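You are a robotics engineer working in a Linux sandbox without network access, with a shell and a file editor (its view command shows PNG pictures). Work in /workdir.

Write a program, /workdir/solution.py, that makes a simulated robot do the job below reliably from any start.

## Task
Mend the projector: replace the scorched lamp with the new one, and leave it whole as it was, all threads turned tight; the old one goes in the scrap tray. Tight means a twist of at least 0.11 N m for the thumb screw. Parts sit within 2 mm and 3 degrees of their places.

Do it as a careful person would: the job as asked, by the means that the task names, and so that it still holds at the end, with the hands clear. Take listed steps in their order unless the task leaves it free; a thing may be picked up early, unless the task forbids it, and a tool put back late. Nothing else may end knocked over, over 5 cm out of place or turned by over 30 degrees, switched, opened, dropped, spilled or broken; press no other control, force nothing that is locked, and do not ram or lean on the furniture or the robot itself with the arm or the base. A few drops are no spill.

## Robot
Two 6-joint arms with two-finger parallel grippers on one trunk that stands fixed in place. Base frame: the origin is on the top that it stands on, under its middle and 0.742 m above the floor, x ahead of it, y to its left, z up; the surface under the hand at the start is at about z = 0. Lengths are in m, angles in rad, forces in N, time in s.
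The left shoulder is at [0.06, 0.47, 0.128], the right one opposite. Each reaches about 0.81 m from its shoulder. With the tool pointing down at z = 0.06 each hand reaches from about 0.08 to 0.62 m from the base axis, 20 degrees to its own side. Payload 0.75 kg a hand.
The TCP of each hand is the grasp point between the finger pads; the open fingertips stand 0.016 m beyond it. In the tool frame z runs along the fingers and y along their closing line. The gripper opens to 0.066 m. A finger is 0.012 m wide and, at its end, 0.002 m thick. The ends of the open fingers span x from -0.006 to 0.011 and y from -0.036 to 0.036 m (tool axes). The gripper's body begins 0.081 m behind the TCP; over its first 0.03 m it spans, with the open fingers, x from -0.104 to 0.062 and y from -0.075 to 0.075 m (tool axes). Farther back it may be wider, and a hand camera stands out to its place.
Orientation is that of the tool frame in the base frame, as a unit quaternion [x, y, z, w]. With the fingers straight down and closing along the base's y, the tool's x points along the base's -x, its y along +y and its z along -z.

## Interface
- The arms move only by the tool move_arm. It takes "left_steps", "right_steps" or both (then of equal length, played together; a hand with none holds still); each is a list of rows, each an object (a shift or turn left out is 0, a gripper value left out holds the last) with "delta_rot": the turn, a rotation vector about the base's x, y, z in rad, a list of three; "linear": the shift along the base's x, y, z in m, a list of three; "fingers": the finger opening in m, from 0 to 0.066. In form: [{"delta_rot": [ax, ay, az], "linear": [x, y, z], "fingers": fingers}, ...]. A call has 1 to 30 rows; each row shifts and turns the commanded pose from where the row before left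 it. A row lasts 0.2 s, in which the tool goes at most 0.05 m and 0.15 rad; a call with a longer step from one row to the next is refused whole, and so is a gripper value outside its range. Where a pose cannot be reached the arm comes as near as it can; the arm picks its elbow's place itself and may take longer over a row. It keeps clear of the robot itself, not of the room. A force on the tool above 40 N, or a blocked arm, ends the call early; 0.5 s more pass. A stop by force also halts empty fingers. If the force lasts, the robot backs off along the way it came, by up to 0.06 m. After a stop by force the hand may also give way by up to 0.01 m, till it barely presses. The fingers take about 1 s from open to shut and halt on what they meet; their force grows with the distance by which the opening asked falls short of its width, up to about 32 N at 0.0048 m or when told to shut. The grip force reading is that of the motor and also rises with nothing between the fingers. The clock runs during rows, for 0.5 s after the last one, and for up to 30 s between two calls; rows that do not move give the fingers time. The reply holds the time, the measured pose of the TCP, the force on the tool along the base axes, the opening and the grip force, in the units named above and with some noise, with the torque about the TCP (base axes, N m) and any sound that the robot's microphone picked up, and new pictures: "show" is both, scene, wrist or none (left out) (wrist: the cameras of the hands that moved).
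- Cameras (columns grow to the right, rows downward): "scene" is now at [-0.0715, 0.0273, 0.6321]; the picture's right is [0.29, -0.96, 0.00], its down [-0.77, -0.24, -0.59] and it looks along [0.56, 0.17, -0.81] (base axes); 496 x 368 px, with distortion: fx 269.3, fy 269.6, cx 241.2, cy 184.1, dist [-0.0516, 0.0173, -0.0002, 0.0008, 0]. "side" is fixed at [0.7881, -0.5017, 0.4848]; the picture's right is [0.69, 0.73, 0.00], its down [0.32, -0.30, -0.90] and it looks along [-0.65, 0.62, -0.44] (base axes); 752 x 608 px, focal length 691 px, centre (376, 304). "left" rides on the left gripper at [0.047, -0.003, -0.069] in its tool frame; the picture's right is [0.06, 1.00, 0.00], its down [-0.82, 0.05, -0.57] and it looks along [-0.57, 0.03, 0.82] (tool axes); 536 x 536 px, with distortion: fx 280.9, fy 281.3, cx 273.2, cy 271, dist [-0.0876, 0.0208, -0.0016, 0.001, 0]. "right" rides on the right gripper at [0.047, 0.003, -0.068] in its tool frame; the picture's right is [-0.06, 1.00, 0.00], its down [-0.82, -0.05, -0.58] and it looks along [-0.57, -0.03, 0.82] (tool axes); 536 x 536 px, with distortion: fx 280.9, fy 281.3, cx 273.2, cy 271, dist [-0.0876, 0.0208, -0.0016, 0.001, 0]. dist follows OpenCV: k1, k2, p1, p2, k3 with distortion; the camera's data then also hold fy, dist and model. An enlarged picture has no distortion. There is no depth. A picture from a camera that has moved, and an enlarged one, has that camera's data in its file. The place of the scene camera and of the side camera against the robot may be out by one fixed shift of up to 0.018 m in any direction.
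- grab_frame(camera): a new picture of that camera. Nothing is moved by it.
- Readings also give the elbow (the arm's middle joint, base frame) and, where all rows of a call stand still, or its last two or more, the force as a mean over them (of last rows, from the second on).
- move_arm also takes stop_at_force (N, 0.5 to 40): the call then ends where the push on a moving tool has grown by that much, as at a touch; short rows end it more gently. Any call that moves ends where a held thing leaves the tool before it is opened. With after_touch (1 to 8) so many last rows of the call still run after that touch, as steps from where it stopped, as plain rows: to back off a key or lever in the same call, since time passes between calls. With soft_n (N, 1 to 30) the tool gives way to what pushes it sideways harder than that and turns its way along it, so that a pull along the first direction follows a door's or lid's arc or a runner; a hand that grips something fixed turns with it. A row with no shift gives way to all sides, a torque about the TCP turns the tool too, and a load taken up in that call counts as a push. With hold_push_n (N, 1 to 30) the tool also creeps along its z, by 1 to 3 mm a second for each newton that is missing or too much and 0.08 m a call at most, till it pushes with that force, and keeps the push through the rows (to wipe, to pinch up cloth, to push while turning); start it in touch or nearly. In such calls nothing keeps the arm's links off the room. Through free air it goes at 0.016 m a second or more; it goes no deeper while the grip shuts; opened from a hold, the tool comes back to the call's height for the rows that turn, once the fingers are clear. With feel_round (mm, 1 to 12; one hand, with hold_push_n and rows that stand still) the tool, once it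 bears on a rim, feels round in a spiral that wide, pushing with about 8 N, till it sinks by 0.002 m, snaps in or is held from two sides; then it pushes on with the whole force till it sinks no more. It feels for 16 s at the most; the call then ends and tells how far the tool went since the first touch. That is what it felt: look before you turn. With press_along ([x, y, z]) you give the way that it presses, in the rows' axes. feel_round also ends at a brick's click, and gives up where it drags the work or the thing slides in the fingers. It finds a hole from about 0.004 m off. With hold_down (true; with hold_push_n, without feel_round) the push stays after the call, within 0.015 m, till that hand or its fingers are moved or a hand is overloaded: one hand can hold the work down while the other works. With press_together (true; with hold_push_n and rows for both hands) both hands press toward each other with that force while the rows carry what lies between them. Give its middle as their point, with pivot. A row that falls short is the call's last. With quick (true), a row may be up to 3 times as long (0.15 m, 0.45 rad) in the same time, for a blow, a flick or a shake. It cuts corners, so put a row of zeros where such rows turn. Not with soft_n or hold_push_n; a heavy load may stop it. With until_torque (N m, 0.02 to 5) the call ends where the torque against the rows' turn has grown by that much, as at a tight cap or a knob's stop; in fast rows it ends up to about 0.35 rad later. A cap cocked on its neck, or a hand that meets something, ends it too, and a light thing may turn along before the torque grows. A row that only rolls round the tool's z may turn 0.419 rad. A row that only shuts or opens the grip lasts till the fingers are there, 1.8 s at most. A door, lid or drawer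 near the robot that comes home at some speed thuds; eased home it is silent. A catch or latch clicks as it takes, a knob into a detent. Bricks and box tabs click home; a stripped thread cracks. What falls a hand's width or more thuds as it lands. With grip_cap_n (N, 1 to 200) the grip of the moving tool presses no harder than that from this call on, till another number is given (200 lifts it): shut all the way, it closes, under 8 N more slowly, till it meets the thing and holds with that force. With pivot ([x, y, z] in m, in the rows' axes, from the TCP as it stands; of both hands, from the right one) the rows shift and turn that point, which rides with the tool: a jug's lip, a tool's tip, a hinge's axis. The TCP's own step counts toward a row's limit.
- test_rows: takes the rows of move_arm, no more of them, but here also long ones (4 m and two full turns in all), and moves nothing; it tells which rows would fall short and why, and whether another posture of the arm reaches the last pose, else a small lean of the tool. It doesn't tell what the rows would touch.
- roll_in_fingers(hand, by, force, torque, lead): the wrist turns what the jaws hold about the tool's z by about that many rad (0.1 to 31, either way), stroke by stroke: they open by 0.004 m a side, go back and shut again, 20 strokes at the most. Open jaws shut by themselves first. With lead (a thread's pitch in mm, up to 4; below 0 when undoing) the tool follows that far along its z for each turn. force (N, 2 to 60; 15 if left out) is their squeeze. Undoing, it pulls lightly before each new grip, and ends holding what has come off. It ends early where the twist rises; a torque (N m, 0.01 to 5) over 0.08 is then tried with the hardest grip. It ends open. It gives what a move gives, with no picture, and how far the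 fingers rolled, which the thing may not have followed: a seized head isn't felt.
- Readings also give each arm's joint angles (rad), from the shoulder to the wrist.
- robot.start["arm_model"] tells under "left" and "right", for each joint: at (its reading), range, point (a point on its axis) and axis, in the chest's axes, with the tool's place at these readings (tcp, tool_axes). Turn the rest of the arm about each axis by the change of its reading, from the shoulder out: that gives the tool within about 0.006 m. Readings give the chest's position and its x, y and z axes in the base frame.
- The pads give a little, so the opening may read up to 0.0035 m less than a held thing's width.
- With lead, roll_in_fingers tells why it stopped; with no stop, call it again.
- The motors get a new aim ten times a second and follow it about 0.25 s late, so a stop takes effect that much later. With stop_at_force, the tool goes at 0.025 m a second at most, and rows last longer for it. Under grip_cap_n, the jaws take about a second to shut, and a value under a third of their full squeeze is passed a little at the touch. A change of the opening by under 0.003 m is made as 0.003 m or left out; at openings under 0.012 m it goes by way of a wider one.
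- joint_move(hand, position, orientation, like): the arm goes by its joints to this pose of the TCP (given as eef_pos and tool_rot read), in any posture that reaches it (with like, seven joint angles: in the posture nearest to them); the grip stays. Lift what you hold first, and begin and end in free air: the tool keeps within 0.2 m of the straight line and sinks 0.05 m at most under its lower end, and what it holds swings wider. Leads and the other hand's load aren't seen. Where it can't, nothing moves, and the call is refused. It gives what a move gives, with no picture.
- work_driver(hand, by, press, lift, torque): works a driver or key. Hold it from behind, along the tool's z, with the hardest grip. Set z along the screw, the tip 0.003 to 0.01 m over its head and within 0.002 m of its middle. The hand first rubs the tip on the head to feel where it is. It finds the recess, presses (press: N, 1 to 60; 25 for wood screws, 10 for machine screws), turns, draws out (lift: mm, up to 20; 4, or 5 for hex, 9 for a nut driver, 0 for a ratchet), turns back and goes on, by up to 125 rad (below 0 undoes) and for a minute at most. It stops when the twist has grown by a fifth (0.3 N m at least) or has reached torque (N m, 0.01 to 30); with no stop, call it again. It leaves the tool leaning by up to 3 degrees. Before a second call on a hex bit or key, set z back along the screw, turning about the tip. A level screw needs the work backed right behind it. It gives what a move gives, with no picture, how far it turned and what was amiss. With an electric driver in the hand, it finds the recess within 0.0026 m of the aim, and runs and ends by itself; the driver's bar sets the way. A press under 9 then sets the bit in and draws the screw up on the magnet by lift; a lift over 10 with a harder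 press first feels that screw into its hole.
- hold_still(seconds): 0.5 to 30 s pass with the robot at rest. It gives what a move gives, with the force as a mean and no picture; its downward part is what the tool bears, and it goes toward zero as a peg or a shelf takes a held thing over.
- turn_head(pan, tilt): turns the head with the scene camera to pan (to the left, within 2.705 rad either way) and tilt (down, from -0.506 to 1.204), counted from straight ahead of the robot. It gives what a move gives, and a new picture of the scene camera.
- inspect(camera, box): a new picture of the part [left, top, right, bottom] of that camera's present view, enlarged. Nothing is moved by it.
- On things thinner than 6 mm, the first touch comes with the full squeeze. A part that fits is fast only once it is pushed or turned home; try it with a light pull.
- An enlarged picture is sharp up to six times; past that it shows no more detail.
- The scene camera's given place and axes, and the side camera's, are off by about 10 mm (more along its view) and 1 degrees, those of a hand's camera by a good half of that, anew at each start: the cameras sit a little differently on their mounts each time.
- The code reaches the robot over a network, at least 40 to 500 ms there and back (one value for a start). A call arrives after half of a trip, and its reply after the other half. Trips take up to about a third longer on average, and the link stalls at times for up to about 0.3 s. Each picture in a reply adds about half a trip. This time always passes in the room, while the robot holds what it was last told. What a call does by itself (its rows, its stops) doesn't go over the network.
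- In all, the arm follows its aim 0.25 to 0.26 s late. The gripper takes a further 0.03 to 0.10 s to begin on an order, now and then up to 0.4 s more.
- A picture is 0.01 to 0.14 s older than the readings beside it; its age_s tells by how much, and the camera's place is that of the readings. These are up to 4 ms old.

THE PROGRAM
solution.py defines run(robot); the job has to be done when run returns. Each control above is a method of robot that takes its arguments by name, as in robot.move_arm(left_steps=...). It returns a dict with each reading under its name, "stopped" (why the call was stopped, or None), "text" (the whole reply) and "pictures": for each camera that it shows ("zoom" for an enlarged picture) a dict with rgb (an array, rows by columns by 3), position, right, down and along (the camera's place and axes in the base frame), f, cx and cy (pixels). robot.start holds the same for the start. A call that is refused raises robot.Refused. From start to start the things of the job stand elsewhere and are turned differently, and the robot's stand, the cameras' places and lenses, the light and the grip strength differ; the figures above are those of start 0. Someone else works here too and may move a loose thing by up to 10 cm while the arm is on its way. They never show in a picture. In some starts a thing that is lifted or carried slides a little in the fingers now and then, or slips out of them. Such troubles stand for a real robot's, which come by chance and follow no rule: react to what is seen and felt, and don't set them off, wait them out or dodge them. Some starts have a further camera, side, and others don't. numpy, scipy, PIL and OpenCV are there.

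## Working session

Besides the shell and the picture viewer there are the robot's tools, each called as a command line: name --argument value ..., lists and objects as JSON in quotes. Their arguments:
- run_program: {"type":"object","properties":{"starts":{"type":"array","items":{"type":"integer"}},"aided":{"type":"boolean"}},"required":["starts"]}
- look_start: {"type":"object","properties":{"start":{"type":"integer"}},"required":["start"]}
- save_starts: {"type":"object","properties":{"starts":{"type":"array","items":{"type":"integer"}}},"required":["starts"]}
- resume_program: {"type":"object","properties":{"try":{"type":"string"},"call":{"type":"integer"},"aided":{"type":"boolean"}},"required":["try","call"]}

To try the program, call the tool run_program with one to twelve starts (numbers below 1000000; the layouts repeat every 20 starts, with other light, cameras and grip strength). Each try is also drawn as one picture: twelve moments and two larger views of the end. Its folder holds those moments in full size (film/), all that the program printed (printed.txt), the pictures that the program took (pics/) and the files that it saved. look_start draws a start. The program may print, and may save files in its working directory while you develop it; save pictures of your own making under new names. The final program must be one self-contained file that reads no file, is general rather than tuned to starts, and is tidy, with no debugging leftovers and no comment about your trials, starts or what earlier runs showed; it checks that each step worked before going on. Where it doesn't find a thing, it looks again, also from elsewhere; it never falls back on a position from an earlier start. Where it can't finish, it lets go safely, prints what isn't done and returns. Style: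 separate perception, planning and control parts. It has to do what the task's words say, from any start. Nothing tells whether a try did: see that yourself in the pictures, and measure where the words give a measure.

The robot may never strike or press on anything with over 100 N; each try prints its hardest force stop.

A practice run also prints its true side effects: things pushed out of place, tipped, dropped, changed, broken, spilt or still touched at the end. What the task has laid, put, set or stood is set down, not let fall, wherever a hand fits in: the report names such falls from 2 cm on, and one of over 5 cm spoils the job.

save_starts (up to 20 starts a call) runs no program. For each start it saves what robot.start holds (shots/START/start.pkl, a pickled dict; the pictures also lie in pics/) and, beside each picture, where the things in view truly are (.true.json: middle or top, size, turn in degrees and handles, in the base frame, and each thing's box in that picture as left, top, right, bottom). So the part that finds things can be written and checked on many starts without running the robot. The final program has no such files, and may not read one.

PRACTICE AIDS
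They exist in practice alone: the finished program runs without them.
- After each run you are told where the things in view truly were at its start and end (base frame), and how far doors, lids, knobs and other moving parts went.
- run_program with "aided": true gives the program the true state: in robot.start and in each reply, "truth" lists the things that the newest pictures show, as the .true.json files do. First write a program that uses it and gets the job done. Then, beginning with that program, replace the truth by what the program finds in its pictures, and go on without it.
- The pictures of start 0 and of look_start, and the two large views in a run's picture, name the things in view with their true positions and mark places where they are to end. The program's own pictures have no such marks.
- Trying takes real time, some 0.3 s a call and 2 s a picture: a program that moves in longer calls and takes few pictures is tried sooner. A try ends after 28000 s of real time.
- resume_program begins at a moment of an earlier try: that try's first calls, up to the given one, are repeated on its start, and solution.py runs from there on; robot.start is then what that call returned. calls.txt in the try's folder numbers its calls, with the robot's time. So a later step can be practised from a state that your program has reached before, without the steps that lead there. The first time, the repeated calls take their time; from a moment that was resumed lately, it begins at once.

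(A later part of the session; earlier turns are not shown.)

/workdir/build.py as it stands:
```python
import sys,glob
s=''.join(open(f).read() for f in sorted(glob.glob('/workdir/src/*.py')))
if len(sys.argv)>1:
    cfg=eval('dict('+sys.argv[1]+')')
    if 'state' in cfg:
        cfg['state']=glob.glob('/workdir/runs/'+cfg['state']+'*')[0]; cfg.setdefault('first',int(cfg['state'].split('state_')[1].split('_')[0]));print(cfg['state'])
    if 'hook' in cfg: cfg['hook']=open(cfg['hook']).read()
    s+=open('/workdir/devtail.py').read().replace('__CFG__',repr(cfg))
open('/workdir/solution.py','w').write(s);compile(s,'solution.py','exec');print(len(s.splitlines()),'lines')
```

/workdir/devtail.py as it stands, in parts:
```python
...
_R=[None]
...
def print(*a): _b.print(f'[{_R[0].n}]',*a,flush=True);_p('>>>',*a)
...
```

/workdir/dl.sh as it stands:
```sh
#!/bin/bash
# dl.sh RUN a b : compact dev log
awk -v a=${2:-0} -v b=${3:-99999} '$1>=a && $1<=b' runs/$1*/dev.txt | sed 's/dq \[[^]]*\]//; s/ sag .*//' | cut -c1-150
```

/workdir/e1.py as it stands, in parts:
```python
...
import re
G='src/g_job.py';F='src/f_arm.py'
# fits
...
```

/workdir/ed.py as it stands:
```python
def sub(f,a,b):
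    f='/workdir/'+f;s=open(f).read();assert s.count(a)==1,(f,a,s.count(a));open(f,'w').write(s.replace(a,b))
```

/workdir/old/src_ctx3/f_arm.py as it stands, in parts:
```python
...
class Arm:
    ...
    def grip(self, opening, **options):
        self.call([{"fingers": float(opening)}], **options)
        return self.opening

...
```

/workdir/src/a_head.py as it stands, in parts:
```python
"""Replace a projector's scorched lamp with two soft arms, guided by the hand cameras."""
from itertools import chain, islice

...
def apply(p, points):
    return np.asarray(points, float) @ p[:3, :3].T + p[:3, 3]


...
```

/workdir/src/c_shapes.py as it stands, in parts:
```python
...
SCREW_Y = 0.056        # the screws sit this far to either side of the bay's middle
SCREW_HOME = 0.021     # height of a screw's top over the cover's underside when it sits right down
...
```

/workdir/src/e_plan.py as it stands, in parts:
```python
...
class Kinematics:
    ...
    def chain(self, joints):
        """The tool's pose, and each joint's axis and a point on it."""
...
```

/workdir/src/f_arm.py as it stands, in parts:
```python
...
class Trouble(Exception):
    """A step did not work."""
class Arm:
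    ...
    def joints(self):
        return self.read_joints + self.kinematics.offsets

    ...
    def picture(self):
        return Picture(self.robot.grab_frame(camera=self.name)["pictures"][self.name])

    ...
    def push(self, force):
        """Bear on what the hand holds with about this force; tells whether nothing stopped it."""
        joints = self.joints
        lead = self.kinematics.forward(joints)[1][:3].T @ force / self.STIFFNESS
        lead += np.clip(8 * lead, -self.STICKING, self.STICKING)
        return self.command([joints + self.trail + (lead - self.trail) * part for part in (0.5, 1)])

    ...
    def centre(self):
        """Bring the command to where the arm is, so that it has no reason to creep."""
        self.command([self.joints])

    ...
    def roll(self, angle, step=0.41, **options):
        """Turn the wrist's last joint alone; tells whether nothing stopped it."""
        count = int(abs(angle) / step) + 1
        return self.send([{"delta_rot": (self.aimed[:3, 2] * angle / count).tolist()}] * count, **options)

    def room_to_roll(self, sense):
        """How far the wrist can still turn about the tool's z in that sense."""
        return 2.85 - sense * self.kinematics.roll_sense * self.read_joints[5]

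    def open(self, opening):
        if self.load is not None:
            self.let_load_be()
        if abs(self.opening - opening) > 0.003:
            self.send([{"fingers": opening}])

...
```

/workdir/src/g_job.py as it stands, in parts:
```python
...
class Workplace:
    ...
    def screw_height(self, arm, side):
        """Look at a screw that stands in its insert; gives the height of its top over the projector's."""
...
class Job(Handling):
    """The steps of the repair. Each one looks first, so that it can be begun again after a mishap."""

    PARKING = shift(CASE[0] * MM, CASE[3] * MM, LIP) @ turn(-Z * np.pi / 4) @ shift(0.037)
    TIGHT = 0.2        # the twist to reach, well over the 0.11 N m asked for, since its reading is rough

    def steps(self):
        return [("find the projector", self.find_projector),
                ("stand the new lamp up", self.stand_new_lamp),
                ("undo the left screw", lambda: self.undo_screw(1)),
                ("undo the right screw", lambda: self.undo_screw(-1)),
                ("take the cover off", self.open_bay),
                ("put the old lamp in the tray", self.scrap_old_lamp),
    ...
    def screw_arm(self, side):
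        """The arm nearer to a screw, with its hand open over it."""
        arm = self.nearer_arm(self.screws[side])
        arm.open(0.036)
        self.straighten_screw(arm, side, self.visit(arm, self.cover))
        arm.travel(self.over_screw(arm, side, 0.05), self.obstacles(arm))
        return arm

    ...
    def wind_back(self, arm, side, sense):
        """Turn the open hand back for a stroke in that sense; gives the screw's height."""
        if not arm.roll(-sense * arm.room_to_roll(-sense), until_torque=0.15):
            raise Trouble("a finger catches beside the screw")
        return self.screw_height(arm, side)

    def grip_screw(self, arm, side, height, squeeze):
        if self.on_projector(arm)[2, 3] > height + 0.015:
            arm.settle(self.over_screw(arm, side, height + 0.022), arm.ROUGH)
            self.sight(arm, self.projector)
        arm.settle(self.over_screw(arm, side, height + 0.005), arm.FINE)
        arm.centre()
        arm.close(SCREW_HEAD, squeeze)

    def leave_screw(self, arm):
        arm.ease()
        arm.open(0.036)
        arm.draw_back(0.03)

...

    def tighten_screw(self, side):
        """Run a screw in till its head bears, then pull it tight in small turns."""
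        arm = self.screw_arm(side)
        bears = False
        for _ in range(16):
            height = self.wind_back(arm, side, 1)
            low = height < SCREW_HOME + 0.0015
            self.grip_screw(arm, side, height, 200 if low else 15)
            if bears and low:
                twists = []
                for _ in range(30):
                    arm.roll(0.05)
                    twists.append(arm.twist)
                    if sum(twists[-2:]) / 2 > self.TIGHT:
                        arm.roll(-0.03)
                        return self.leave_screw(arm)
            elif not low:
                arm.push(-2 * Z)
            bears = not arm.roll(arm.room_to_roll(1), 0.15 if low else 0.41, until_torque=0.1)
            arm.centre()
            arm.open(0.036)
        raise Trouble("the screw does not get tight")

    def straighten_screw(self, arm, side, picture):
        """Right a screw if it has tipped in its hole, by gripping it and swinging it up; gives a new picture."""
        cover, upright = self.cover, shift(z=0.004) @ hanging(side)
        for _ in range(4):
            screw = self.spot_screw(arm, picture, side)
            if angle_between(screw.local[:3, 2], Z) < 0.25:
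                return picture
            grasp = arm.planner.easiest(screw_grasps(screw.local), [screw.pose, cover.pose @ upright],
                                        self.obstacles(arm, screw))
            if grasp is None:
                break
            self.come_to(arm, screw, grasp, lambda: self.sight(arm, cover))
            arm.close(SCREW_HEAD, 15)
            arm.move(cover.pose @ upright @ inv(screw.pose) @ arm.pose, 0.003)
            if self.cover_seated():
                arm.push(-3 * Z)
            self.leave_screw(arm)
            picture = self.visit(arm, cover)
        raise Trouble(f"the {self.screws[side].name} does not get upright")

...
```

```bash
cd /workdir && cut -c1-160 runs/045_*/printed.txt
```

```text
[535] free air twist [ 0.01  0.02  0.02  0.01 -0.02  0.05  0.03 -0.  ] 0.015
[545] grip 0.0204 33.5
[547] 1 0 wrist -1.0 lead -0.0513 twist [0.25] (-33.0, 0.128) 0.0204 
[549] 1 1 wrist -3.4 lead -0.058 twist [0.32] (-35.0, 0.128) 0.0204 
[551] 1 2 wrist -6.5 lead -0.055 twist [0.3] (-38.0, 0.128) 0.0204 
[555] 1 3 wrist -9.8 lead -0.0648 twist [0.33 0.25 0.2 ] (-41.0, 0.128) 0.0204 
[557] 1 4 wrist -11.7 lead -0.0639 twist [0.35] (-42.0, 0.128) 0.0204 
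[559] 1 5 wrist -14.8 lead -0.0601 twist [0.28] (-42.0, 0.128) 0.0204 
[561] 1 6 wrist -17.9 lead -0.0564 twist [0.26] (-43.0, 0.128) 0.0204 
[565] 1 7 wrist -21.4 lead -0.0548 twist [0.17 0.19 0.14] (-44.0, 0.128) 0.0204 
[567] 1 8 wrist -23.9 lead -0.0519 twist [0.17] (-44.0, 0.128) 0.0204 
[569] 1 9 wrist -26.9 lead -0.0483 twist [0.12] (-44.0, 0.128) 0.0204 
[571] 1 10 wrist -30.0 lead -0.0442 twist [0.13] (-44.0, 0.128) 0.0204 
[575] 1 11 wrist -32.9 lead -0.0535 twist [0.14 0.15 0.13] (-45.0, 0.128) 0.02 
[577] 1 12 wrist -34.8 lead -0.0612 twist [0.26] (-45.0, 0.128) 0.02 
[579] 1 13 wrist -37.2 lead -0.0692 twist [0.27] (-45.0, 0.128) 0.02 
[581] 1 14 wrist -40.0 lead -0.0693 twist [0.36] (-46.0, 0.128) 0.02 
[585] 1 15 wrist -43.6 lead -0.0769 twist [0.3  0.22 0.2 ] (-48.0, 0.128) 0.02 
[587] 1 16 wrist -45.7 lead -0.0711 twist [0.34] (-48.0, 0.128) 0.02 
[589] 1 17 wrist -48.9 lead -0.0654 twist [0.29] (-49.0, 0.128) 0.0204 
[591] 1 18 wrist -51.4 lead -0.0712 twist [0.3] (-50.0, 0.128) 0.0204 
[595] 1 19 wrist -55.5 lead -0.0534 twist [0.12 0.13 0.11] (-50.0, 0.128) 0.02 
[597] 1 20 wrist -58.1 lead -0.0543 twist [0.16] (-50.0, 0.128) 0.02 
[599] 1 21 wrist -60.6 lead -0.0599 twist [0.17] (-50.0, 0.128) 0.02 
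[601] 1 22 wrist -63.0 lead -0.0682 twist [0.23] (-50.0, 0.128) 0.0196 
[605] 1 23 wrist -65.9 lead -0.0748 twist [0.28 0.21 0.21] (-51.0, 0.128) 0.0196 
[607] 1 24 wrist -68.7 lead -0.0699 twist [0.26] (-51.0, 0.128) 0.0196 
[609] 1 25 wrist -72.0 lead -0.0615 twist [0.17] (-51.0, 0.128) 0.0192 
[611] 1 26 wrist -75.5 lead -0.0506 twist [0.07] (-51.0, 0.128) 0.0184 
[615] 1 27 wrist -78.2 lead -0.0576 twist [0.08 0.12 0.11] (-51.0, 0.128) 0.018 
[617] 1 28 wrist -80.7 lead -0.0594 twist [0.14] (-51.0, 0.128) 0.018 
[619] 1 29 wrist -84.2 lead -0.0489 twist [0.04] (-51.0, 0.128) 0.0172 
[621] 1 30 wrist -86.2 lead -0.0629 twist [0.24] (-51.0, 0.128) 0.0172 
[625] 1 31 wrist -89.5 lead -0.0565 twist [0.13 0.1  0.13] (-51.0, 0.128) 0.0164 
[627] 1 32 wrist -92.6 lead -0.0524 twist [0.11] (-51.0, 0.128) 0.0152 
[629] 1 33 wrist -95.1 lead -0.0584 twist [0.13] (-51.0, 0.128) 0.0148 
[631] 1 34 wrist -97.1 lead -0.0734 twist [0.28] (-50.0, 0.128) 0.0144 
[635] 1 35 wrist -99.8 lead -0.0842 twist [0.42 0.38 0.33] (-51.0, 0.128) 0.014 
[637] 1 36 wrist -103.4 lead -0.0642 twist [0.21] (-51.0, 0.128) 0.0128 
[639] 1 37 wrist -106.1 lead -0.0669 twist [0.21] (-51.0, 0.128) 0.0112 
[641] 1 38 wrist -108.8 lead -0.0692 twist [0.3] (-51.0, 0.128) 0.0104 
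[645] 1 39 wrist -111.8 lead -0.0742 twist [0.24 0.24 0.27] (-51.0, 0.128) 0.01 
[663] free air twist [ 0.01  0.04 -0.01  0.01  0.01  0.01  0.01 -0.03] 0.006
[671] grip 0.02 33.0
[673] -1 0 wrist 1.0 lead 0.0394 twist [0.22] (-33.0, 0.128) 0.02 
[675] -1 1 wrist 3.5 lead 0.0454 twist [0.25] (-35.0, 0.128) 0.02 
[677] -1 2 wrist 6.3 lead 0.0469 twist [0.32] (-37.0, 0.128) 0.02 
[681] -1 3 wrist 10.0 lead 0.0474 twist [0.35 0.23 0.14] (-40.0, 0.128) 0.02 
[683] -1 4 wrist 11.7 lead 0.0522 twist [0.35] (-41.0, 0.128) 0.02 
[685] -1 5 wrist 14.2 lead 0.0602 twist [0.38] (-43.0, 0.128) 0.02 
[687] -1 6 wrist 16.9 lead 0.0628 twist [0.35] (-45.0, 0.128) 0.02 
[691] -1 7 wrist 21.2 lead 0.0534 twist [0.34 0.26 0.21] (-47.0, 0.128) 0.02 
[693] -1 8 wrist 23.3 lead 0.0509 twist [0.29] (-48.0, 0.128) 0.0204 
[695] -1 9 wrist 26.6 lead 0.0433 twist [0.23] (-48.0, 0.128) 0.0204 
[697] -1 10 wrist 29.0 lead 0.0508 twist [0.26] (-49.0, 0.128) 0.0204 
[701] -1 11 wrist 32.9 lead 0.0426 twist [0.19 0.15 0.12] (-49.0, 0.128) 0.0204 
[703] -1 12 wrist 35.2 lead 0.043 twist [0.2] (-49.0, 0.128) 0.0204 
[705] -1 13 wrist 39.1 lead 0.0246 twist [0.09] (-49.0, 0.128) 0.02 
[707] -1 14 wrist 41.5 lead 0.0335 twist [0.2] (-49.0, 0.128) 0.02 
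[711] -1 15 wrist 44.0 lead 0.0441 twist [0.17 0.19 0.16] (-50.0, 0.128) 0.02 
[713] -1 16 wrist 46.0 lead 0.0539 twist [0.21] (-50.0, 0.128) 0.02 
[715] -1 17 wrist 49.1 lead 0.0498 twist [0.23] (-50.0, 0.128) 0.02 
[717] -1 18 wrist 51.7 lead 0.0548 twist [0.25] (-51.0, 0.128) 0.02 
[721] -1 19 wrist 56.1 lead 0.0296 twist [0.02 0.06 0.03] (-51.0, 0.128) 0.0196 
[723] -1 20 wrist 58.7 lead 0.0331 twist [0.02] (-51.0, 0.128) 0.0192 
[725] -1 21 wrist 61.8 lead 0.0291 twist [0.06] (-51.0, 0.128) 0.0192 
[727] -1 22 wrist 63.9 lead 0.0414 twist [0.11] (-51.0, 0.128) 0.0188 
[731] -1 23 wrist 66.9 lead 0.0433 twist [0.2  0.13 0.17] (-51.0, 0.128) 0.0184 
[733] -1 24 wrist 69.8 lead 0.0392 twist [0.14] (-51.0, 0.128) 0.0172 
[735] -1 25 wrist 70.1 lead 0.0 twist [0.05] (-51.0, 0.128) 0.0124 
[737] -1 26 wrist 73.0 lead -0.001 twist [0.01] (-51.0, 0.128) 0.0 
[741] -1 27 wrist 75.6 lead 0.0064 twist [ 0.02  0.04 -0.  ] (-51.0, 0.128) 0.0 
[743] -1 28 wrist 78.7 lead 0.0005 twist [0.02] (-51.0, 0.128) 0.0 
[745] -1 29 wrist 81.2 lead 0.0054 twist [0.03] (-51.0, 0.128) 0.0 
[747] -1 30 wrist 84.5 lead -0.0018 twist [0.01] (-51.0, 0.128) 0.0 
[751] -1 31 wrist 87.2 lead -0.0027 twist [0.03 0.02 0.01] (-51.0, 0.128) 0.0 
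[753] -1 32 wrist 90.2 lead -0.0008 twist [0.04] (-51.0, 0.128) 0.0 
[755] -1 33 wrist 92.7 lead 0.0063 twist [0.03] (-51.0, 0.128) 0.0 
[757] -1 34 wrist 95.8 lead 0.0022 twist [0.01] (-51.0, 0.128) 0.0 
[761] -1 35 wrist 98.7 lead 0.0007 twist [0.03 0.05 0.01] (-51.0, 0.128) 0.0 
[763] -1 36 wrist 101.5 lead 0.0024 twist [0.] (-51.0, 0.128) 0.0 
[765] -1 37 wrist 104.5 lead -0.0012 twist [0.03] (-51.0, 0.128) 0.0 
[767] -1 38 wrist 107.3 lead 0.0005 twist [0.02] (-51.0, 0.128) 0.0 
[771] -1 39 wrist 110.1 lead 0.0041 twist [0.   0.05 0.02] (-51.0, 0.128) 0.0 
[775] END t 1156 cpu 4
```

```bash
cd /workdir && ls runs/043_start52/state_2_*; cat > h_tight.py <<'E'
def experiment(job):
    def yaw(arm,side):
        arm.picture()
        c=apply(job.projector.pose,(0,side*SCREW_Y,0))
        t=[t for t in _R[0].last.get('truth',[]) if t['name']=='thumb screw' and abs(t['centre'][1]-c[1])<.03]
        return t and t[0]['yaw']
    for side in (1,-1):
        arm=job.screw_arm(side)
        h=job.screw_height(arm,side)
        for sense,n,size in ((-1,16,.05),(1,17,.05),(-1,16,.05),(1,20,.05)):
            job.grip_screw(arm,side,h,200)
            j0=arm.joints[5];out=[]
            for i in range(n):
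                arm.roll(size*sense);tw=arm.twist
                out.append(f'{yaw(arm,side):.0f}:{tw:.2f}')
            print(side,sense,arm.opening,' '.join(out))
            arm.roll(-.03*sense);arm.centre();arm.open(.036);h=job.screw_height(arm,side)
        job.leave_screw(arm)
    raise SystemExit
if k==2: experiment(job)
E
python3 build.py "halt=0,hook='h_tight.py',state='043_start52/state_2_'"
```

```text
runs/043_start52/state_2_32.pkl
/workdir/runs/043_start52/state_2_32.pkl
2066 lines
```

resume_program --try "043_start52" --call 32 --aided true

```text
start 52: the program ran to its end; ended at 882 s after 974 calls; force stops 0; side effects: none; picture: runs/046_start52/film.png
truly, at the start (base frame, m): lamp cover middle [0.271, 0.048, 0.115], turned -90.0 degrees; new lamp middle [0.22, 0.362, 0.03], turned 70.0 degrees; thumb screw middle [0.271, 0.104, 0.113], turned -90.0 degrees; thumb screw middle [0.271, -0.008, 0.113], turned -90.0 degrees; scrap tray top [0.29, -0.21, 0.004], turned -90.0 degrees; white projector middle [0.3, 0.1, 0.054], turned -90.0 degrees; scrap tray middle [0.29, -0.21, 0.014], turned -90.0 degrees; leaflet middle [0.654, 0.058, 0.133], turned -85.0 degrees
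truly, at the end (base frame, m): lamp cover middle [0.271, 0.048, 0.115], turned -90.0 degrees; new lamp middle [0.341, 0.397, 0.039], turned 32.0 degrees; thumb screw middle [0.271, 0.104, 0.112], turned -120.0 degrees; thumb screw middle [0.271, -0.008, 0.113], turned -104.0 degrees; scrap tray top [0.29, -0.21, 0.004], turned -90.0 degrees; white projector middle [0.3, 0.1, 0.054], turned -90.0 degrees; scrap tray middle [0.29, -0.21, 0.014], turned -90.0 degrees; leaflet middle [0.654, 0.058, 0.133], turned -85.0 degrees
 -86:0.06 -88:0.14 -90:0.10 -93:0.10 -95:0.21 -98:0.16 -100:0.19 -102:0.20 -104:0.27 -107:0.29 -109:0.32 -111:0.37 -113:0.32 -115:0.36 -117:0.36 -119:0.40 -120:0.33 -120:0.28 -121:0.25 -122:0.26
[516] -1 -1 0.02 -89:-0.08 -86:-0.06 -83:-0.05 -80:-0.04 -77:-0.06 -74:0.00 -71:-0.06 -68:-0.05 -65:-0.02 -62:-0.02 -59:-0.01 -56:-0.01 -53:-0.04 -50:-0.07 -48:-0.03 -45:-0.01
[560] -1 1 0.0204 -50:0.06 -53:0.05 -55:0.07 -58:0.04 -61:0.03 -64:0.02 -66:0.01 -69:0.05 -72:-0.00 -75:0.03 -78:0.05 -80:0.08 -83:0.07 -86:0.04 -89:0.13 -91:0.12 -94:0.15
[601] -1 -1 0.02 -91:-0.09 -88:-0.14 -85:-0.10 -82:-0.08 -79:-0.02 -76:-0.05 -73:-0.03 -70:-0.05 -67:-0.05 -64:-0.06 -61:-0.03 -58:-0.03 -55:-0.00 -52:0.02 -49:-0.01 -46:-0.04
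[649] -1 1 0.02 -50:0.06 -53:0.03 -56:0.02 -58:0.05 -61:0.04 -64:0.03 -67:0.03 -69:0.03 -72:0.04 -75:0.04 -77:0.07 -80:0.01 -82:0.06 -85:0.06 -88:0.13 -90:0.12 -92:0.12 -94:0.15 -96:0.18 -97:0.14
[653] undo the left screw: the right screw does not stand in its insert
[697] 1 -1 0.02 -121:-0.23 -121:-0.28 -119:-0.37 -116:-0.34 -113:-0.34 -110:-0.31 -107:-0.23 -105:-0.22 -102:-0.20 -98:-0.18 -96:-0.18 -92:-0.08 -90:-0.11 -86:-0.08 -83:-0.03 -81:-0.07
[737] 1 1 0.02 -83:0.08 -86:0.07 -88:0.13 -90:0.11 -92:0.12 -95:0.16 -97:0.22 -99:0.17 -101:0.21 -104:0.27 -106:0.29 -108:0.30 -110:0.27 -112:0.34 -114:0.37 -116:0.38 -119:0.38
[776] 1 -1 0.02 -119:-0.10 -119:-0.19 -118:-0.32 -117:-0.35 -114:-0.34 -111:-0.30 -108:-0.26 -105:-0.23 -102:-0.22 -99:-0.18 -97:-0.16 -93:-0.18 -91:-0.15 -87:-0.08 -85:-0.09 -81:-0.08
[822] 1 1 0.0204 -84:0.10 -87:0.09 -89:0.16 -91:0.17 -94:0.13 -96:0.21 -99:0.20 -101:0.21 -103:0.26 -106:0.28 -108:0.34 -110:0.29 -112:0.36 -114:0.37 -116:0.37 -117:0.35 -118:0.31 -119:0.31 -120:0.25 -120:0.27
[873] -1 -1 0.0204 -95:-0.12 -92:-0.14 -90:-0.12 -87:-0.11 -84:-0.08 -81:-0.07 -78:-0.03 -75:-0.05 -72:-0.03 -70:-0.06 -66:-0.02 -64:-0.03 -61:-0.00 -58:-0.03 -55:-0.03 -52:-0.05
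[913] -1 1 0.0204 -57:0.03 -60:0.03 -62:0.04 -66:0.03 -68:0.03 -71:0.04 -74:0.02 -77:0.07 -80:0.04 -82:0.08 -85:0.07 -88:0.12 -91:0.13 -93:0.11 -96:0.14 -99:0.20 -101:0.22
[953] -1 -1 0.0204 -99:-0.18 -96:-0.13 -93:-0.11 -91:-0.09 -88:-0.09 -84:-0.07 -82:-0.05 -79:-0.08 -76:-0.05 -73:-0.05 -70:-0.04 -67:-0.07 -64:-0.06 -61:-0.00 -59:-0.02 -56:-0.05
[1000] -1 1 0.02 -59:0.04 -62:0.04 -65:0.05 -68:0.06 -71:0.02 -73:0.00 -76:0.05 -79:0.05 -82:0.05 -85:0.08 -87:0.11 -90:0.13 -93:0.13 -96:0.18 -98:0.19 -101:0.19 -103:0.26 -104:0.19 -104:0.20 -104:0.08
[1006] END t 882 cpu 19
```

```bash
cd /workdir && cat runs/046_*/printed.txt
```

```text
[74] 1 -1 0.02 -89:-0.15 -87:-0.12 -84:-0.07 -81:-0.09 -78:-0.07 -75:-0.06 -72:-0.05 -69:-0.09 -67:-0.07 -63:-0.01 -61:-0.06 -58:-0.01 -55:-0.07 -53:-0.02 -49:-0.01 -47:-0.04
[114] 1 1 0.02 -50:0.06 -53:0.03 -56:0.05 -59:0.00 -61:0.03 -64:0.05 -68:0.00 -70:0.06 -73:0.05 -76:0.03 -79:0.04 -81:0.08 -84:0.11 -87:0.09 -90:0.13 -93:0.09 -95:0.14
[153] 1 -1 0.02 -94:-0.18 -91:-0.15 -88:-0.11 -85:-0.13 -82:-0.11 -79:-0.05 -76:-0.09 -73:-0.02 -70:0.00 -67:-0.07 -65:-0.06 -62:-0.02 -58:-0.06 -56:0.00 -53:0.02 -50:-0.10
[199] 1 1 0.02 -54:0.05 -57:0.01 -60:-0.00 -63:-0.01 -65:0.02 -68:0.03 -71:0.01 -74:0.02 -77:0.04 -80:0.06 -82:0.05 -85:0.05 -88:0.13 -90:0.12 -93:0.15 -96:0.19 -99:0.18 -101:0.20 -104:0.24 -107:0.26
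[249] -1 -1 0.0204 -88:-0.05 -85:-0.06 -82:-0.10 -79:-0.08 -76:-0.05 -73:-0.03 -70:-0.06 -67:-0.03 -65:-0.01 -62:-0.01 -59:-0.04 -56:-0.03 -53:-0.01 -50:-0.04 -47:-0.01 -44:-0.01
[289] -1 1 0.02 -49:0.02 -52:0.00 -55:0.06 -58:0.01 -60:0.02 -63:0.03 -66:0.02 -69:0.03 -72:0.03 -74:0.02 -77:0.04 -80:0.01 -83:0.07 -85:0.08 -88:0.10 -91:0.10 -91:0.12
[293] undo the left screw: the right screw does not stand in its insert
[339] 1 -1 0.02 -106:-0.20 -106:-0.08 -105:-0.18 -105:-0.15 -105:-0.06 -104:-0.14 -104:-0.21 -101:-0.22 -98:-0.19 -95:-0.14 -92:-0.15 -89:-0.09 -86:-0.09 -84:-0.10 -81:-0.06 -78:-0.08
[380] 1 1 0.02 -81:0.07 -84:0.07 -87:0.09 -89:0.11 -92:0.13 -95:0.15 -97:0.25 -100:0.20 -102:0.28 -105:0.28 -107:0.29 -109:0.30 -112:0.34 -114:0.36 -116:0.38 -118:0.39 -120:0.42
[418] 1 -1 0.02 -120:-0.07 -120:-0.16 -119:-0.23 -118:-0.32 -115:-0.32 -112:-0.30 -110:-0.29 -107:-0.22 -104:-0.23 -101:-0.20 -98:-0.19 -95:-0.18 -92:-0.10 -89:-0.11 -86:-0.09 -83:-0.06
[464] 1 1 0.0204 -86:0.06 -88:0.14 -90:0.10 -93:0.10 -95:0.21 -98:0.16 -100:0.19 -102:0.20 -104:0.27 -107:0.29 -109:0.32 -111:0.37 -113:0.32 -115:0.36 -117:0.36 -119:0.40 -120:0.33 -120:0.28 -121:0.25 -122:0.26
[516] -1 -1 0.02 -89:-0.08 -86:-0.06 -83:-0.05 -80:-0.04 -77:-0.06 -74:0.00 -71:-0.06 -68:-0.05 -65:-0.02 -62:-0.02 -59:-0.01 -56:-0.01 -53:-0.04 -50:-0.07 -48:-0.03 -45:-0.01
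[560] -1 1 0.0204 -50:0.06 -53:0.05 -55:0.07 -58:0.04 -61:0.03 -64:0.02 -66:0.01 -69:0.05 -72:-0.00 -75:0.03 -78:0.05 -80:0.08 -83:0.07 -86:0.04 -89:0.13 -91:0.12 -94:0.15
[601] -1 -1 0.02 -91:-0.09 -88:-0.14 -85:-0.10 -82:-0.08 -79:-0.02 -76:-0.05 -73:-0.03 -70:-0.05 -67:-0.05 -64:-0.06 -61:-0.03 -58:-0.03 -55:-0.00 -52:0.02 -49:-0.01 -46:-0.04
[649] -1 1 0.02 -50:0.06 -53:0.03 -56:0.02 -58:0.05 -61:0.04 -64:0.03 -67:0.03 -69:0.03 -72:0.04 -75:0.04 -77:0.07 -80:0.01 -82:0.06 -85:0.06 -88:0.13 -90:0.12 -92:0.12 -94:0.15 -96:0.18 -97:0.14
[653] undo the left screw: the right screw does not stand in its insert
[697] 1 -1 0.02 -121:-0.23 -121:-0.28 -119:-0.37 -116:-0.34 -113:-0.34 -110:-0.31 -107:-0.23 -105:-0.22 -102:-0.20 -98:-0.18 -96:-0.18 -92:-0.08 -90:-0.11 -86:-0.08 -83:-0.03 -81:-0.07
[737] 1 1 0.02 -83:0.08 -86:0.07 -88:0.13 -90:0.11 -92:0.12 -95:0.16 -97:0.22 -99:0.17 -101:0.21 -104:0.27 -106:0.29 -108:0.30 -110:0.27 -112:0.34 -114:0.37 -116:0.38 -119:0.38
[776] 1 -1 0.02 -119:-0.10 -119:-0.19 -118:-0.32 -117:-0.35 -114:-0.34 -111:-0.30 -108:-0.26 -105:-0.23 -102:-0.22 -99:-0.18 -97:-0.16 -93:-0.18 -91:-0.15 -87:-0.08 -85:-0.09 -81:-0.08
[822] 1 1 0.0204 -84:0.10 -87:0.09 -89:0.16 -91:0.17 -94:0.13 -96:0.21 -99:0.20 -101:0.21 -103:0.26 -106:0.28 -108:0.34 -110:0.29 -112:0.36 -114:0.37 -116:0.37 -117:0.35 -118:0.31 -119:0.31 -120:0.25 -120:0.27
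[873] -1 -1 0.0204 -95:-0.12 -92:-0.14 -90:-0.12 -87:-0.11 -84:-0.08 -81:-0.07 -78:-0.03 -75:-0.05 -72:-0.03 -70:-0.06 -66:-0.02 -64:-0.03 -61:-0.00 -58:-0.03 -55:-0.03 -52:-0.05
[913] -1 1 0.0204 -57:0.03 -60:0.03 -62:0.04 -66:0.03 -68:0.03 -71:0.04 -74:0.02 -77:0.07 -80:0.04 -82:0.08 -85:0.07 -88:0.12 -91:0.13 -93:0.11 -96:0.14 -99:0.20 -101:0.22
[953] -1 -1 0.0204 -99:-0.18 -96:-0.13 -93:-0.11 -91:-0.09 -88:-0.09 -84:-0.07 -82:-0.05 -79:-0.08 -76:-0.05 -73:-0.05 -70:-0.04 -67:-0.07 -64:-0.06 -61:-0.00 -59:-0.02 -56:-0.05
[1000] -1 1 0.02 -59:0.04 -62:0.04 -65:0.05 -68:0.06 -71:0.02 -73:0.00 -76:0.05 -79:0.05 -82:0.05 -85:0.08 -87:0.11 -90:0.13 -93:0.13 -96:0.18 -98:0.19 -101:0.19 -103:0.26 -104:0.19 -104:0.20 -104:0.08
[1006] END t 882 cpu 19
```

```bash
cd /workdir && cat > e2.py <<'E'
from ed import sub
G='src/g_job.py'
s=open(G).read()
a=s.index('    def tighten_screw');b=s.index('    def straighten_screw')
s=s[:a]+'''    def pull_tight(self, arm, twist):
        """Turn a gripped screw on in small steps till it resists with a twist; tells whether it does."""
        readings = []
        while len(readings) < 14 and sum(readings[-3:]) / 3 < twist:
            arm.roll(0.05)
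            readings.append(arm.twist)
        arm.roll(-0.03)
        return sum(readings[-3:]) / 3 >= twist

    def tighten_screw(self, side):
        """Run a screw in till its head bears, then pull it tight; slipping fingers take a new grip."""
        arm = self.screw_arm(side)
        bears, twists = False, chain(self.TIGHT, repeat(self.TIGHT[-1]))
        for _ in range(20):
            height = self.wind_back(arm, side, 1)
            low = height < SCREW_HOME + 0.0015
            self.grip_screw(arm, side, height, 200 if low else 15)
            if bears and low:
                if self.pull_tight(arm, next(twists)):
                    return self.leave_screw(arm)
                bears = False
            else:
                if not low:
                    arm.push(-2 * Z)
                bears = not arm.roll(arm.room_to_roll(1), 0.15 if low else 0.41, until_torque=0.1)
            arm.centre()
            arm.open(0.036)
        raise Trouble("the screw does not get tight")

'''+s[b:]
open(G,'w').write(s)
sub(G,"    TIGHT = 0.2        # the twist to reach, well over the 0.11 N m asked for, since its reading is rough",
"    TIGHT = (0.21, 0.19, 0.17)     # twists to reach, grip by grip: well over 0.11 N m, since their reading is rough")
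sub('src/a_head.py',"import chain, islice","import chain, islice, repeat")
E
python3 e2.py; ./dl.sh 043_start48 8 45; echo; ./dl.sh 043_start48 265 300; echo; ./dl.sh 043_start52 196 250
```

```text
   8    22   travel l [0.23  0.509 0.17 ] miss [ 2.3  1.6 20. ] 5s
   9    22   mount l 0.95 [-0. -0.1 -0. ][-0. -0. -0.]
   9    22   spot l new lamp True 0.92/213 d [6.5 4.3 1.3][ 0.6 0.1 -0.1]  
   9    22  pick new lamp 0.0415 lean 40 [235.8 512.9 29.9][-83. -58.6 -83.3]
  11    28   travel l [0.252 0.559 0.069] miss [ 1.9  3.4 15.9] 4s
  12    28   spot l new lamp True 0.64/182 d [-2.8 -0.1 -3.6][-1.  0.5 0.1]  
  14    30   spot l new lamp True 0.59/163 d [-0.2 -0.3 -0.1][ 0.1 -0. -0. ]  
  16    31   spot l new lamp True 0.58/147 d [-0. -0.2 0.1][ 0.1 -0.1 0.2]  
  18    35   closed 0.0415 0.0413
  19    37    ! move_arm {'stopped': 'stopped in row 5 (left hand): the held thing left the tool; the commanded pose is now the measured one'}
  19    37 >>> stand the new lamp up: the new lamp slipped from the fingers
  22    41 STEP 1 stand the new lamp up
  23    46   travel l [0.235 0.514 0.203] miss [ 0.6  2.5 17. ] 5s
  24    46   mount l 1.0 [ 0.1 -0.1 -0.4][-0. 0. -0.]
  24    46   spot l new lamp True 0.96/218 d [ 5.5  5.8 -52.8][ 0.6 -0.7 -0.2]  
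  24    46  pick new lamp 0.0415 lean 40 [239.9 519.3 30.1][-82.7 -59.2 -83.7]
  26    52   travel l [0.256 0.565 0.069] miss [ 0.4  2.1 19.9] 4s
  27    52   spot l new lamp True 0.61/176 d [-2.8 -0.9 -3. ][-0.8 1. -0. ]  
  29    54   spot l new lamp True 0.61/173 d [-0.2 -0.2 0.3][-0. 0. -0.]  
  31    56   spot l new lamp True 0.59/147 d [-0.1 -0.1 0.1][ 0.1 -0.2 0.1]  
  33    59   closed 0.0415 0.0413
  35    67   travel l [0.328 0.537 0.096] miss [ 2.1  4.7 19. ] 8s
  36    67   spot l new lamp True 0.53/106 d [ 0.3 -0.1 -0.6][-0.1 0.1 -0.1]  
  40    73   touch True [ 1.9 2.2 -3.5][ 0.7 -0.5 0.7]
  44    81   travel l [0.332 0.545 0.173] miss [0.8 0.4 6.1] 5s
  45    81   spot l new lamp True 0.83/295 d [1.6 5.5 2.8][-0.8 1.  0.7]  
  45    81 STEP 2 undo the left screw

 265   422   spot r old lamp True 0.75/266 d [ 0.5 -0.7 -0.2][-1.3 -0.2 -0.7]  
 265   422 STEP 6 put the new lamp in
 266   428   travel r [ 0.33 -0.47  0.25] miss [ 2.4  2.3 25.6] 6s
 267   430   travel l [0.335 0.55  0.176] miss [2.1 0.4 8.2] 3s
 268   430   spot l new lamp True 0.86/277 d [-2.  0.8 -1.8][ 0.6 0.1 -0.1]  
 268   430  pick new lamp 0.012 lean 17 [333.1 550.8 54.3][ -0.1  1.1 -118.6]
 270   440   travel l [0.344 0.544 0.119] miss [ 2.3  0.8 18.2] 9s
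 271   440   spot l new lamp True 0.89/289 d [ 1.4 -1.6 -0.6][-0.5 -0.9 -0.3]  
 273   441   spot l new lamp True 0.90/274 d [-0.4 0.2 -0.4][ 0.1 -0. -0. ]  
 275   442   spot l new lamp True 0.88/254 d [ 0.5 -0.1 0.5][-0.1 0.  0. ]  
 278   446   closed 0.012 0.0115
 279   450    ! move_arm {'stopped': 'stopped in row 5 (left hand): the held thing left the tool; the commanded pose is now the measured one'}
 279   450 >>> put the new lamp in: the new lamp slipped from the fingers
 282   454 STEP 6 put the new lamp in
 284   463   travel l [0.336 0.549 0.233] miss [ 2.9  0.6 29.2] 8s
 285   463   spot l new lamp True 0.87/280 d [ -1.6  4.4 -57.3][0.8 1.2 0.8]  
 285   463  pick new lamp 0.012 lean 17 [334.5 552.8 55.9][ -0.2  1.1 -118. ]
 286   470   travel l [0.346 0.546 0.12 ] miss [ 1.4  1.2 32.2] 7s
 287   470   spot l new lamp True 0.91/288 d [ 0.7 -2. -1.7][-0.7 -1. -0.4]  
 289   471   spot l new lamp True 0.89/271 d [-0. -0.1 -0.1][ 0.1 0.1 -0.1]  
 291   472   spot l new lamp True 0.86/248 d [-0.3 -0.  0.2][-0.2 -0. -0.1]  
 293   475   closed 0.012 0.0115
 296   493   travel l [0.265 0.1   0.2  ] miss [ 3.1  4.7 40.2] 18s
 297   493   spot l new lamp True 0.86/155 d [-0.7 -1.5 -4.4][-2.8 -0.1 0.4]  
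 297   493   spot l projector True 0.91/136 d [-0.3 -1.5 2.6][-0.2 0.1 0.4]  
 297   493   off [4.  1.8] z 60.2
 299   495   spot l new lamp True 0.85/152 d [-0. -0. 0.][-0.2 0. -0. ]  
 299   495   off [0.3 1. ] z 61.7
 299   495   aim 3 0.3

 196   364   travel r [ 0.33 -0.47  0.25] miss [ 0.9  0.  10.3] 5s
 197   370   travel l [0.275 0.048 0.224] miss [2.7 2.3 7.8] 6s
 198   370   spot l projector True 0.88/230 d [-12.5 -2.1  0.1][ 0.3 1.1 -0.2]  
 198   370   spot l cover True 1.00/380 d [-0. -0.  1.2][-0.3 0.5 -0.1]  local [ 0.2 -0.1 -0.8][-0.3 -0.7 0. ]
 198   370  pick cover 0.012 lean 8 [262.6 45.5 106.1][-0. -0.5 0.3]
 200   374   travel l [0.262 0.061 0.173] miss [ 3.7  1.  10.8] 3s
 201   374   spot l cover True 0.98/278 d [-0.2 0.  0.3][ 0.1 0.1 -0. ]  local [-0.1 -0. -0.4][-0.2 -0.6 -0. ]
 203   376   spot l cover True 0.98/271 d [0.1 0. 0. ][-0.1 0.1 -0. ]  local [-0. -0. -0.4][-0.3 -0.4 -0. ]
 205   378   spot l cover True 1.00/224 d [ 0.1 -0.  0.1][0. 0.1 0. ]  local [ 0. -0.1 -0.3][-0.2 -0.3 -0. ]
 210   384   closed 0.012 0.0112
 212   389    ! move_arm {'stopped': 'stopped in row 8 (left hand): the held thing left the tool; the commanded pose is now the measured one'}
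 212   389 >>> take the cover off: the cover slipped from the fingers
 215   394 STEP 4 take the cover off
 216   398   travel l [0.236 0.171 0.26 ] miss [ 1.7  0.  17.1] 4s
 217   398   spot l projector True 0.90/331 d [ 3.2 -0.6 1.1][0.2 0.8 0.2]  
 217   398   spot l cover False 0.12/37 d [ 22.1 -25.8 -3.6][-1.8 2.6 3. ]  local [-24.7 124.5 33.2][ -0.1 -1.1 -32.5]
 217   398   detect cover True [254. 122.6 110. ][ 0.  0. -15.9] 1.4s
 218   403   travel l [0.254 0.123 0.23 ] miss [0.7 0.3 4.6] 5s
 219   403   spot l cover True 0.93/370 d [-0.  0.3 0.8][ 0.2 -0.5 0.1]  local [-10.3 77.1  2.6][ 0.  -0.9 -16.2]
 219   403  pick cover 0.012 lean 8 [253.1 122.7 110.4][ 0.2 -0.6 -15.9]
 220   407   travel l [0.257 0.138 0.177] miss [ 1.   1.1 22.2] 4s
 221   407   spot l cover True 0.95/275 d [-0.2 -0.1 1.3][-0.1 0.5 0. ]  local [-10.5 77.1  3.9][ -0.1 -0.4 -16.2]
 223   409   spot l cover True 0.96/256 d [ 0.1 -0.2 0. ][-0.  0.1 0. ]  local [-10.3 76.9  3.9][ -0.1 -0.3 -16.2]
 225   411   spot l cover True 0.93/195 d [ 0.1 -0.1 0.1][-0.  0.1 0. ]  local [-10.2 76.8  4. ][ -0.2 -0.2 -16.2]
 227   414   closed 0.012 0.0112
 229   419   travel l [0.224 0.225 0.151] miss [ 0.9  2.7 20.2] 3s
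 230   419   spot l cover True 0.96/130 d [-0.4 0.8 -0.1][ 0.1 -0.2 0.1]  
 230   419   spot l projector False 0.00/0 d [0. 0. 0.][0. 0. 0.]  
 234   425   touch True [ 0.6 -1.3 0.7][-0.6 -0.3 -0. ]
 237   433   travel l [0.218 0.216 0.23 ] miss [ 2.1  0.5 23.5] 5s
 238   433   spot l projector True 0.91/262 d [2.7 0. 0.7][-0.3 0.5 -0.5]  
 238   433   spot l cover True 0.95/364 d [-7.9 3.6 0.2][ 1.1 -0.4 2.7]  local [-51.1 172.9  3.9][ 0.7 -0.5 -42.3]
 238   433 STEP 5 put the old lamp in the tray
 239   439   travel l [0.33 0.47 0.25] miss [1.8 0.4 6.3] 5s
 240   440   detect tray True [ 294.3 -208.7  0. ][ 0.  0. 178.] 0.5s
 241   446   travel r [0.256 0.023 0.217] miss [0.8 2.8 6.5] 6s
 242   446   spot r projector True 0.89/360 d [10.8 1.2 1. ][-0.1 0.4 0.3]  
 242   446   spot r old lamp True 0.69/172 d [ 0.4 -0.6 -1.5][ 0.6 -2. -0.1]  local [ 0.4 -0.6 -26.5][ 0.6 -2. -0.1]
 242   446  pick old lamp 0.012 lean 16 [278.1 47.7 81.1][ 0.4 -1.8 0.1]
 244   451   travel r [0.276 0.035 0.146] miss [ 0.6  1.4 11.2] 3s
 245   451   spot r projector True 0.80/180 d [-0.7 -1.3 -2.1][ 0.1 -1.2 0.2]  
 245   451   spot r old lamp True 0.54/145 d [-0.5 0.3 1.7][-0.7 2. -0.3]  local [ -0.1 -0.3 -24.8][-0.2 0. -0.4]
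 247   453   spot r projector True 0.76/143 d [-0.4 -0.  0.1][-0.1 -0.1 0.1]  
 247   453   spot r old lamp True 0.51/123 d [ 0.1 0.1 -0.2][0. 0.1 0. ]  local [ 0.1 -0.2 -25. ][-0.1 0.2 -0.3]
 249   455   spot r projector True 0.70/111 d [-0.4 -0.1 0.1][-0. -0. -0.]  
 249   455   spot r old lamp True 0.52/112 d [ 0.  0.2 -0.1][ 0. -0. -0.]  local [ 0.1  0. -25.2][-0.1 0.1 -0.4]
```

```bash
cd /workdir && python3 build.py "halt=0"
```

```text
2072 lines
```

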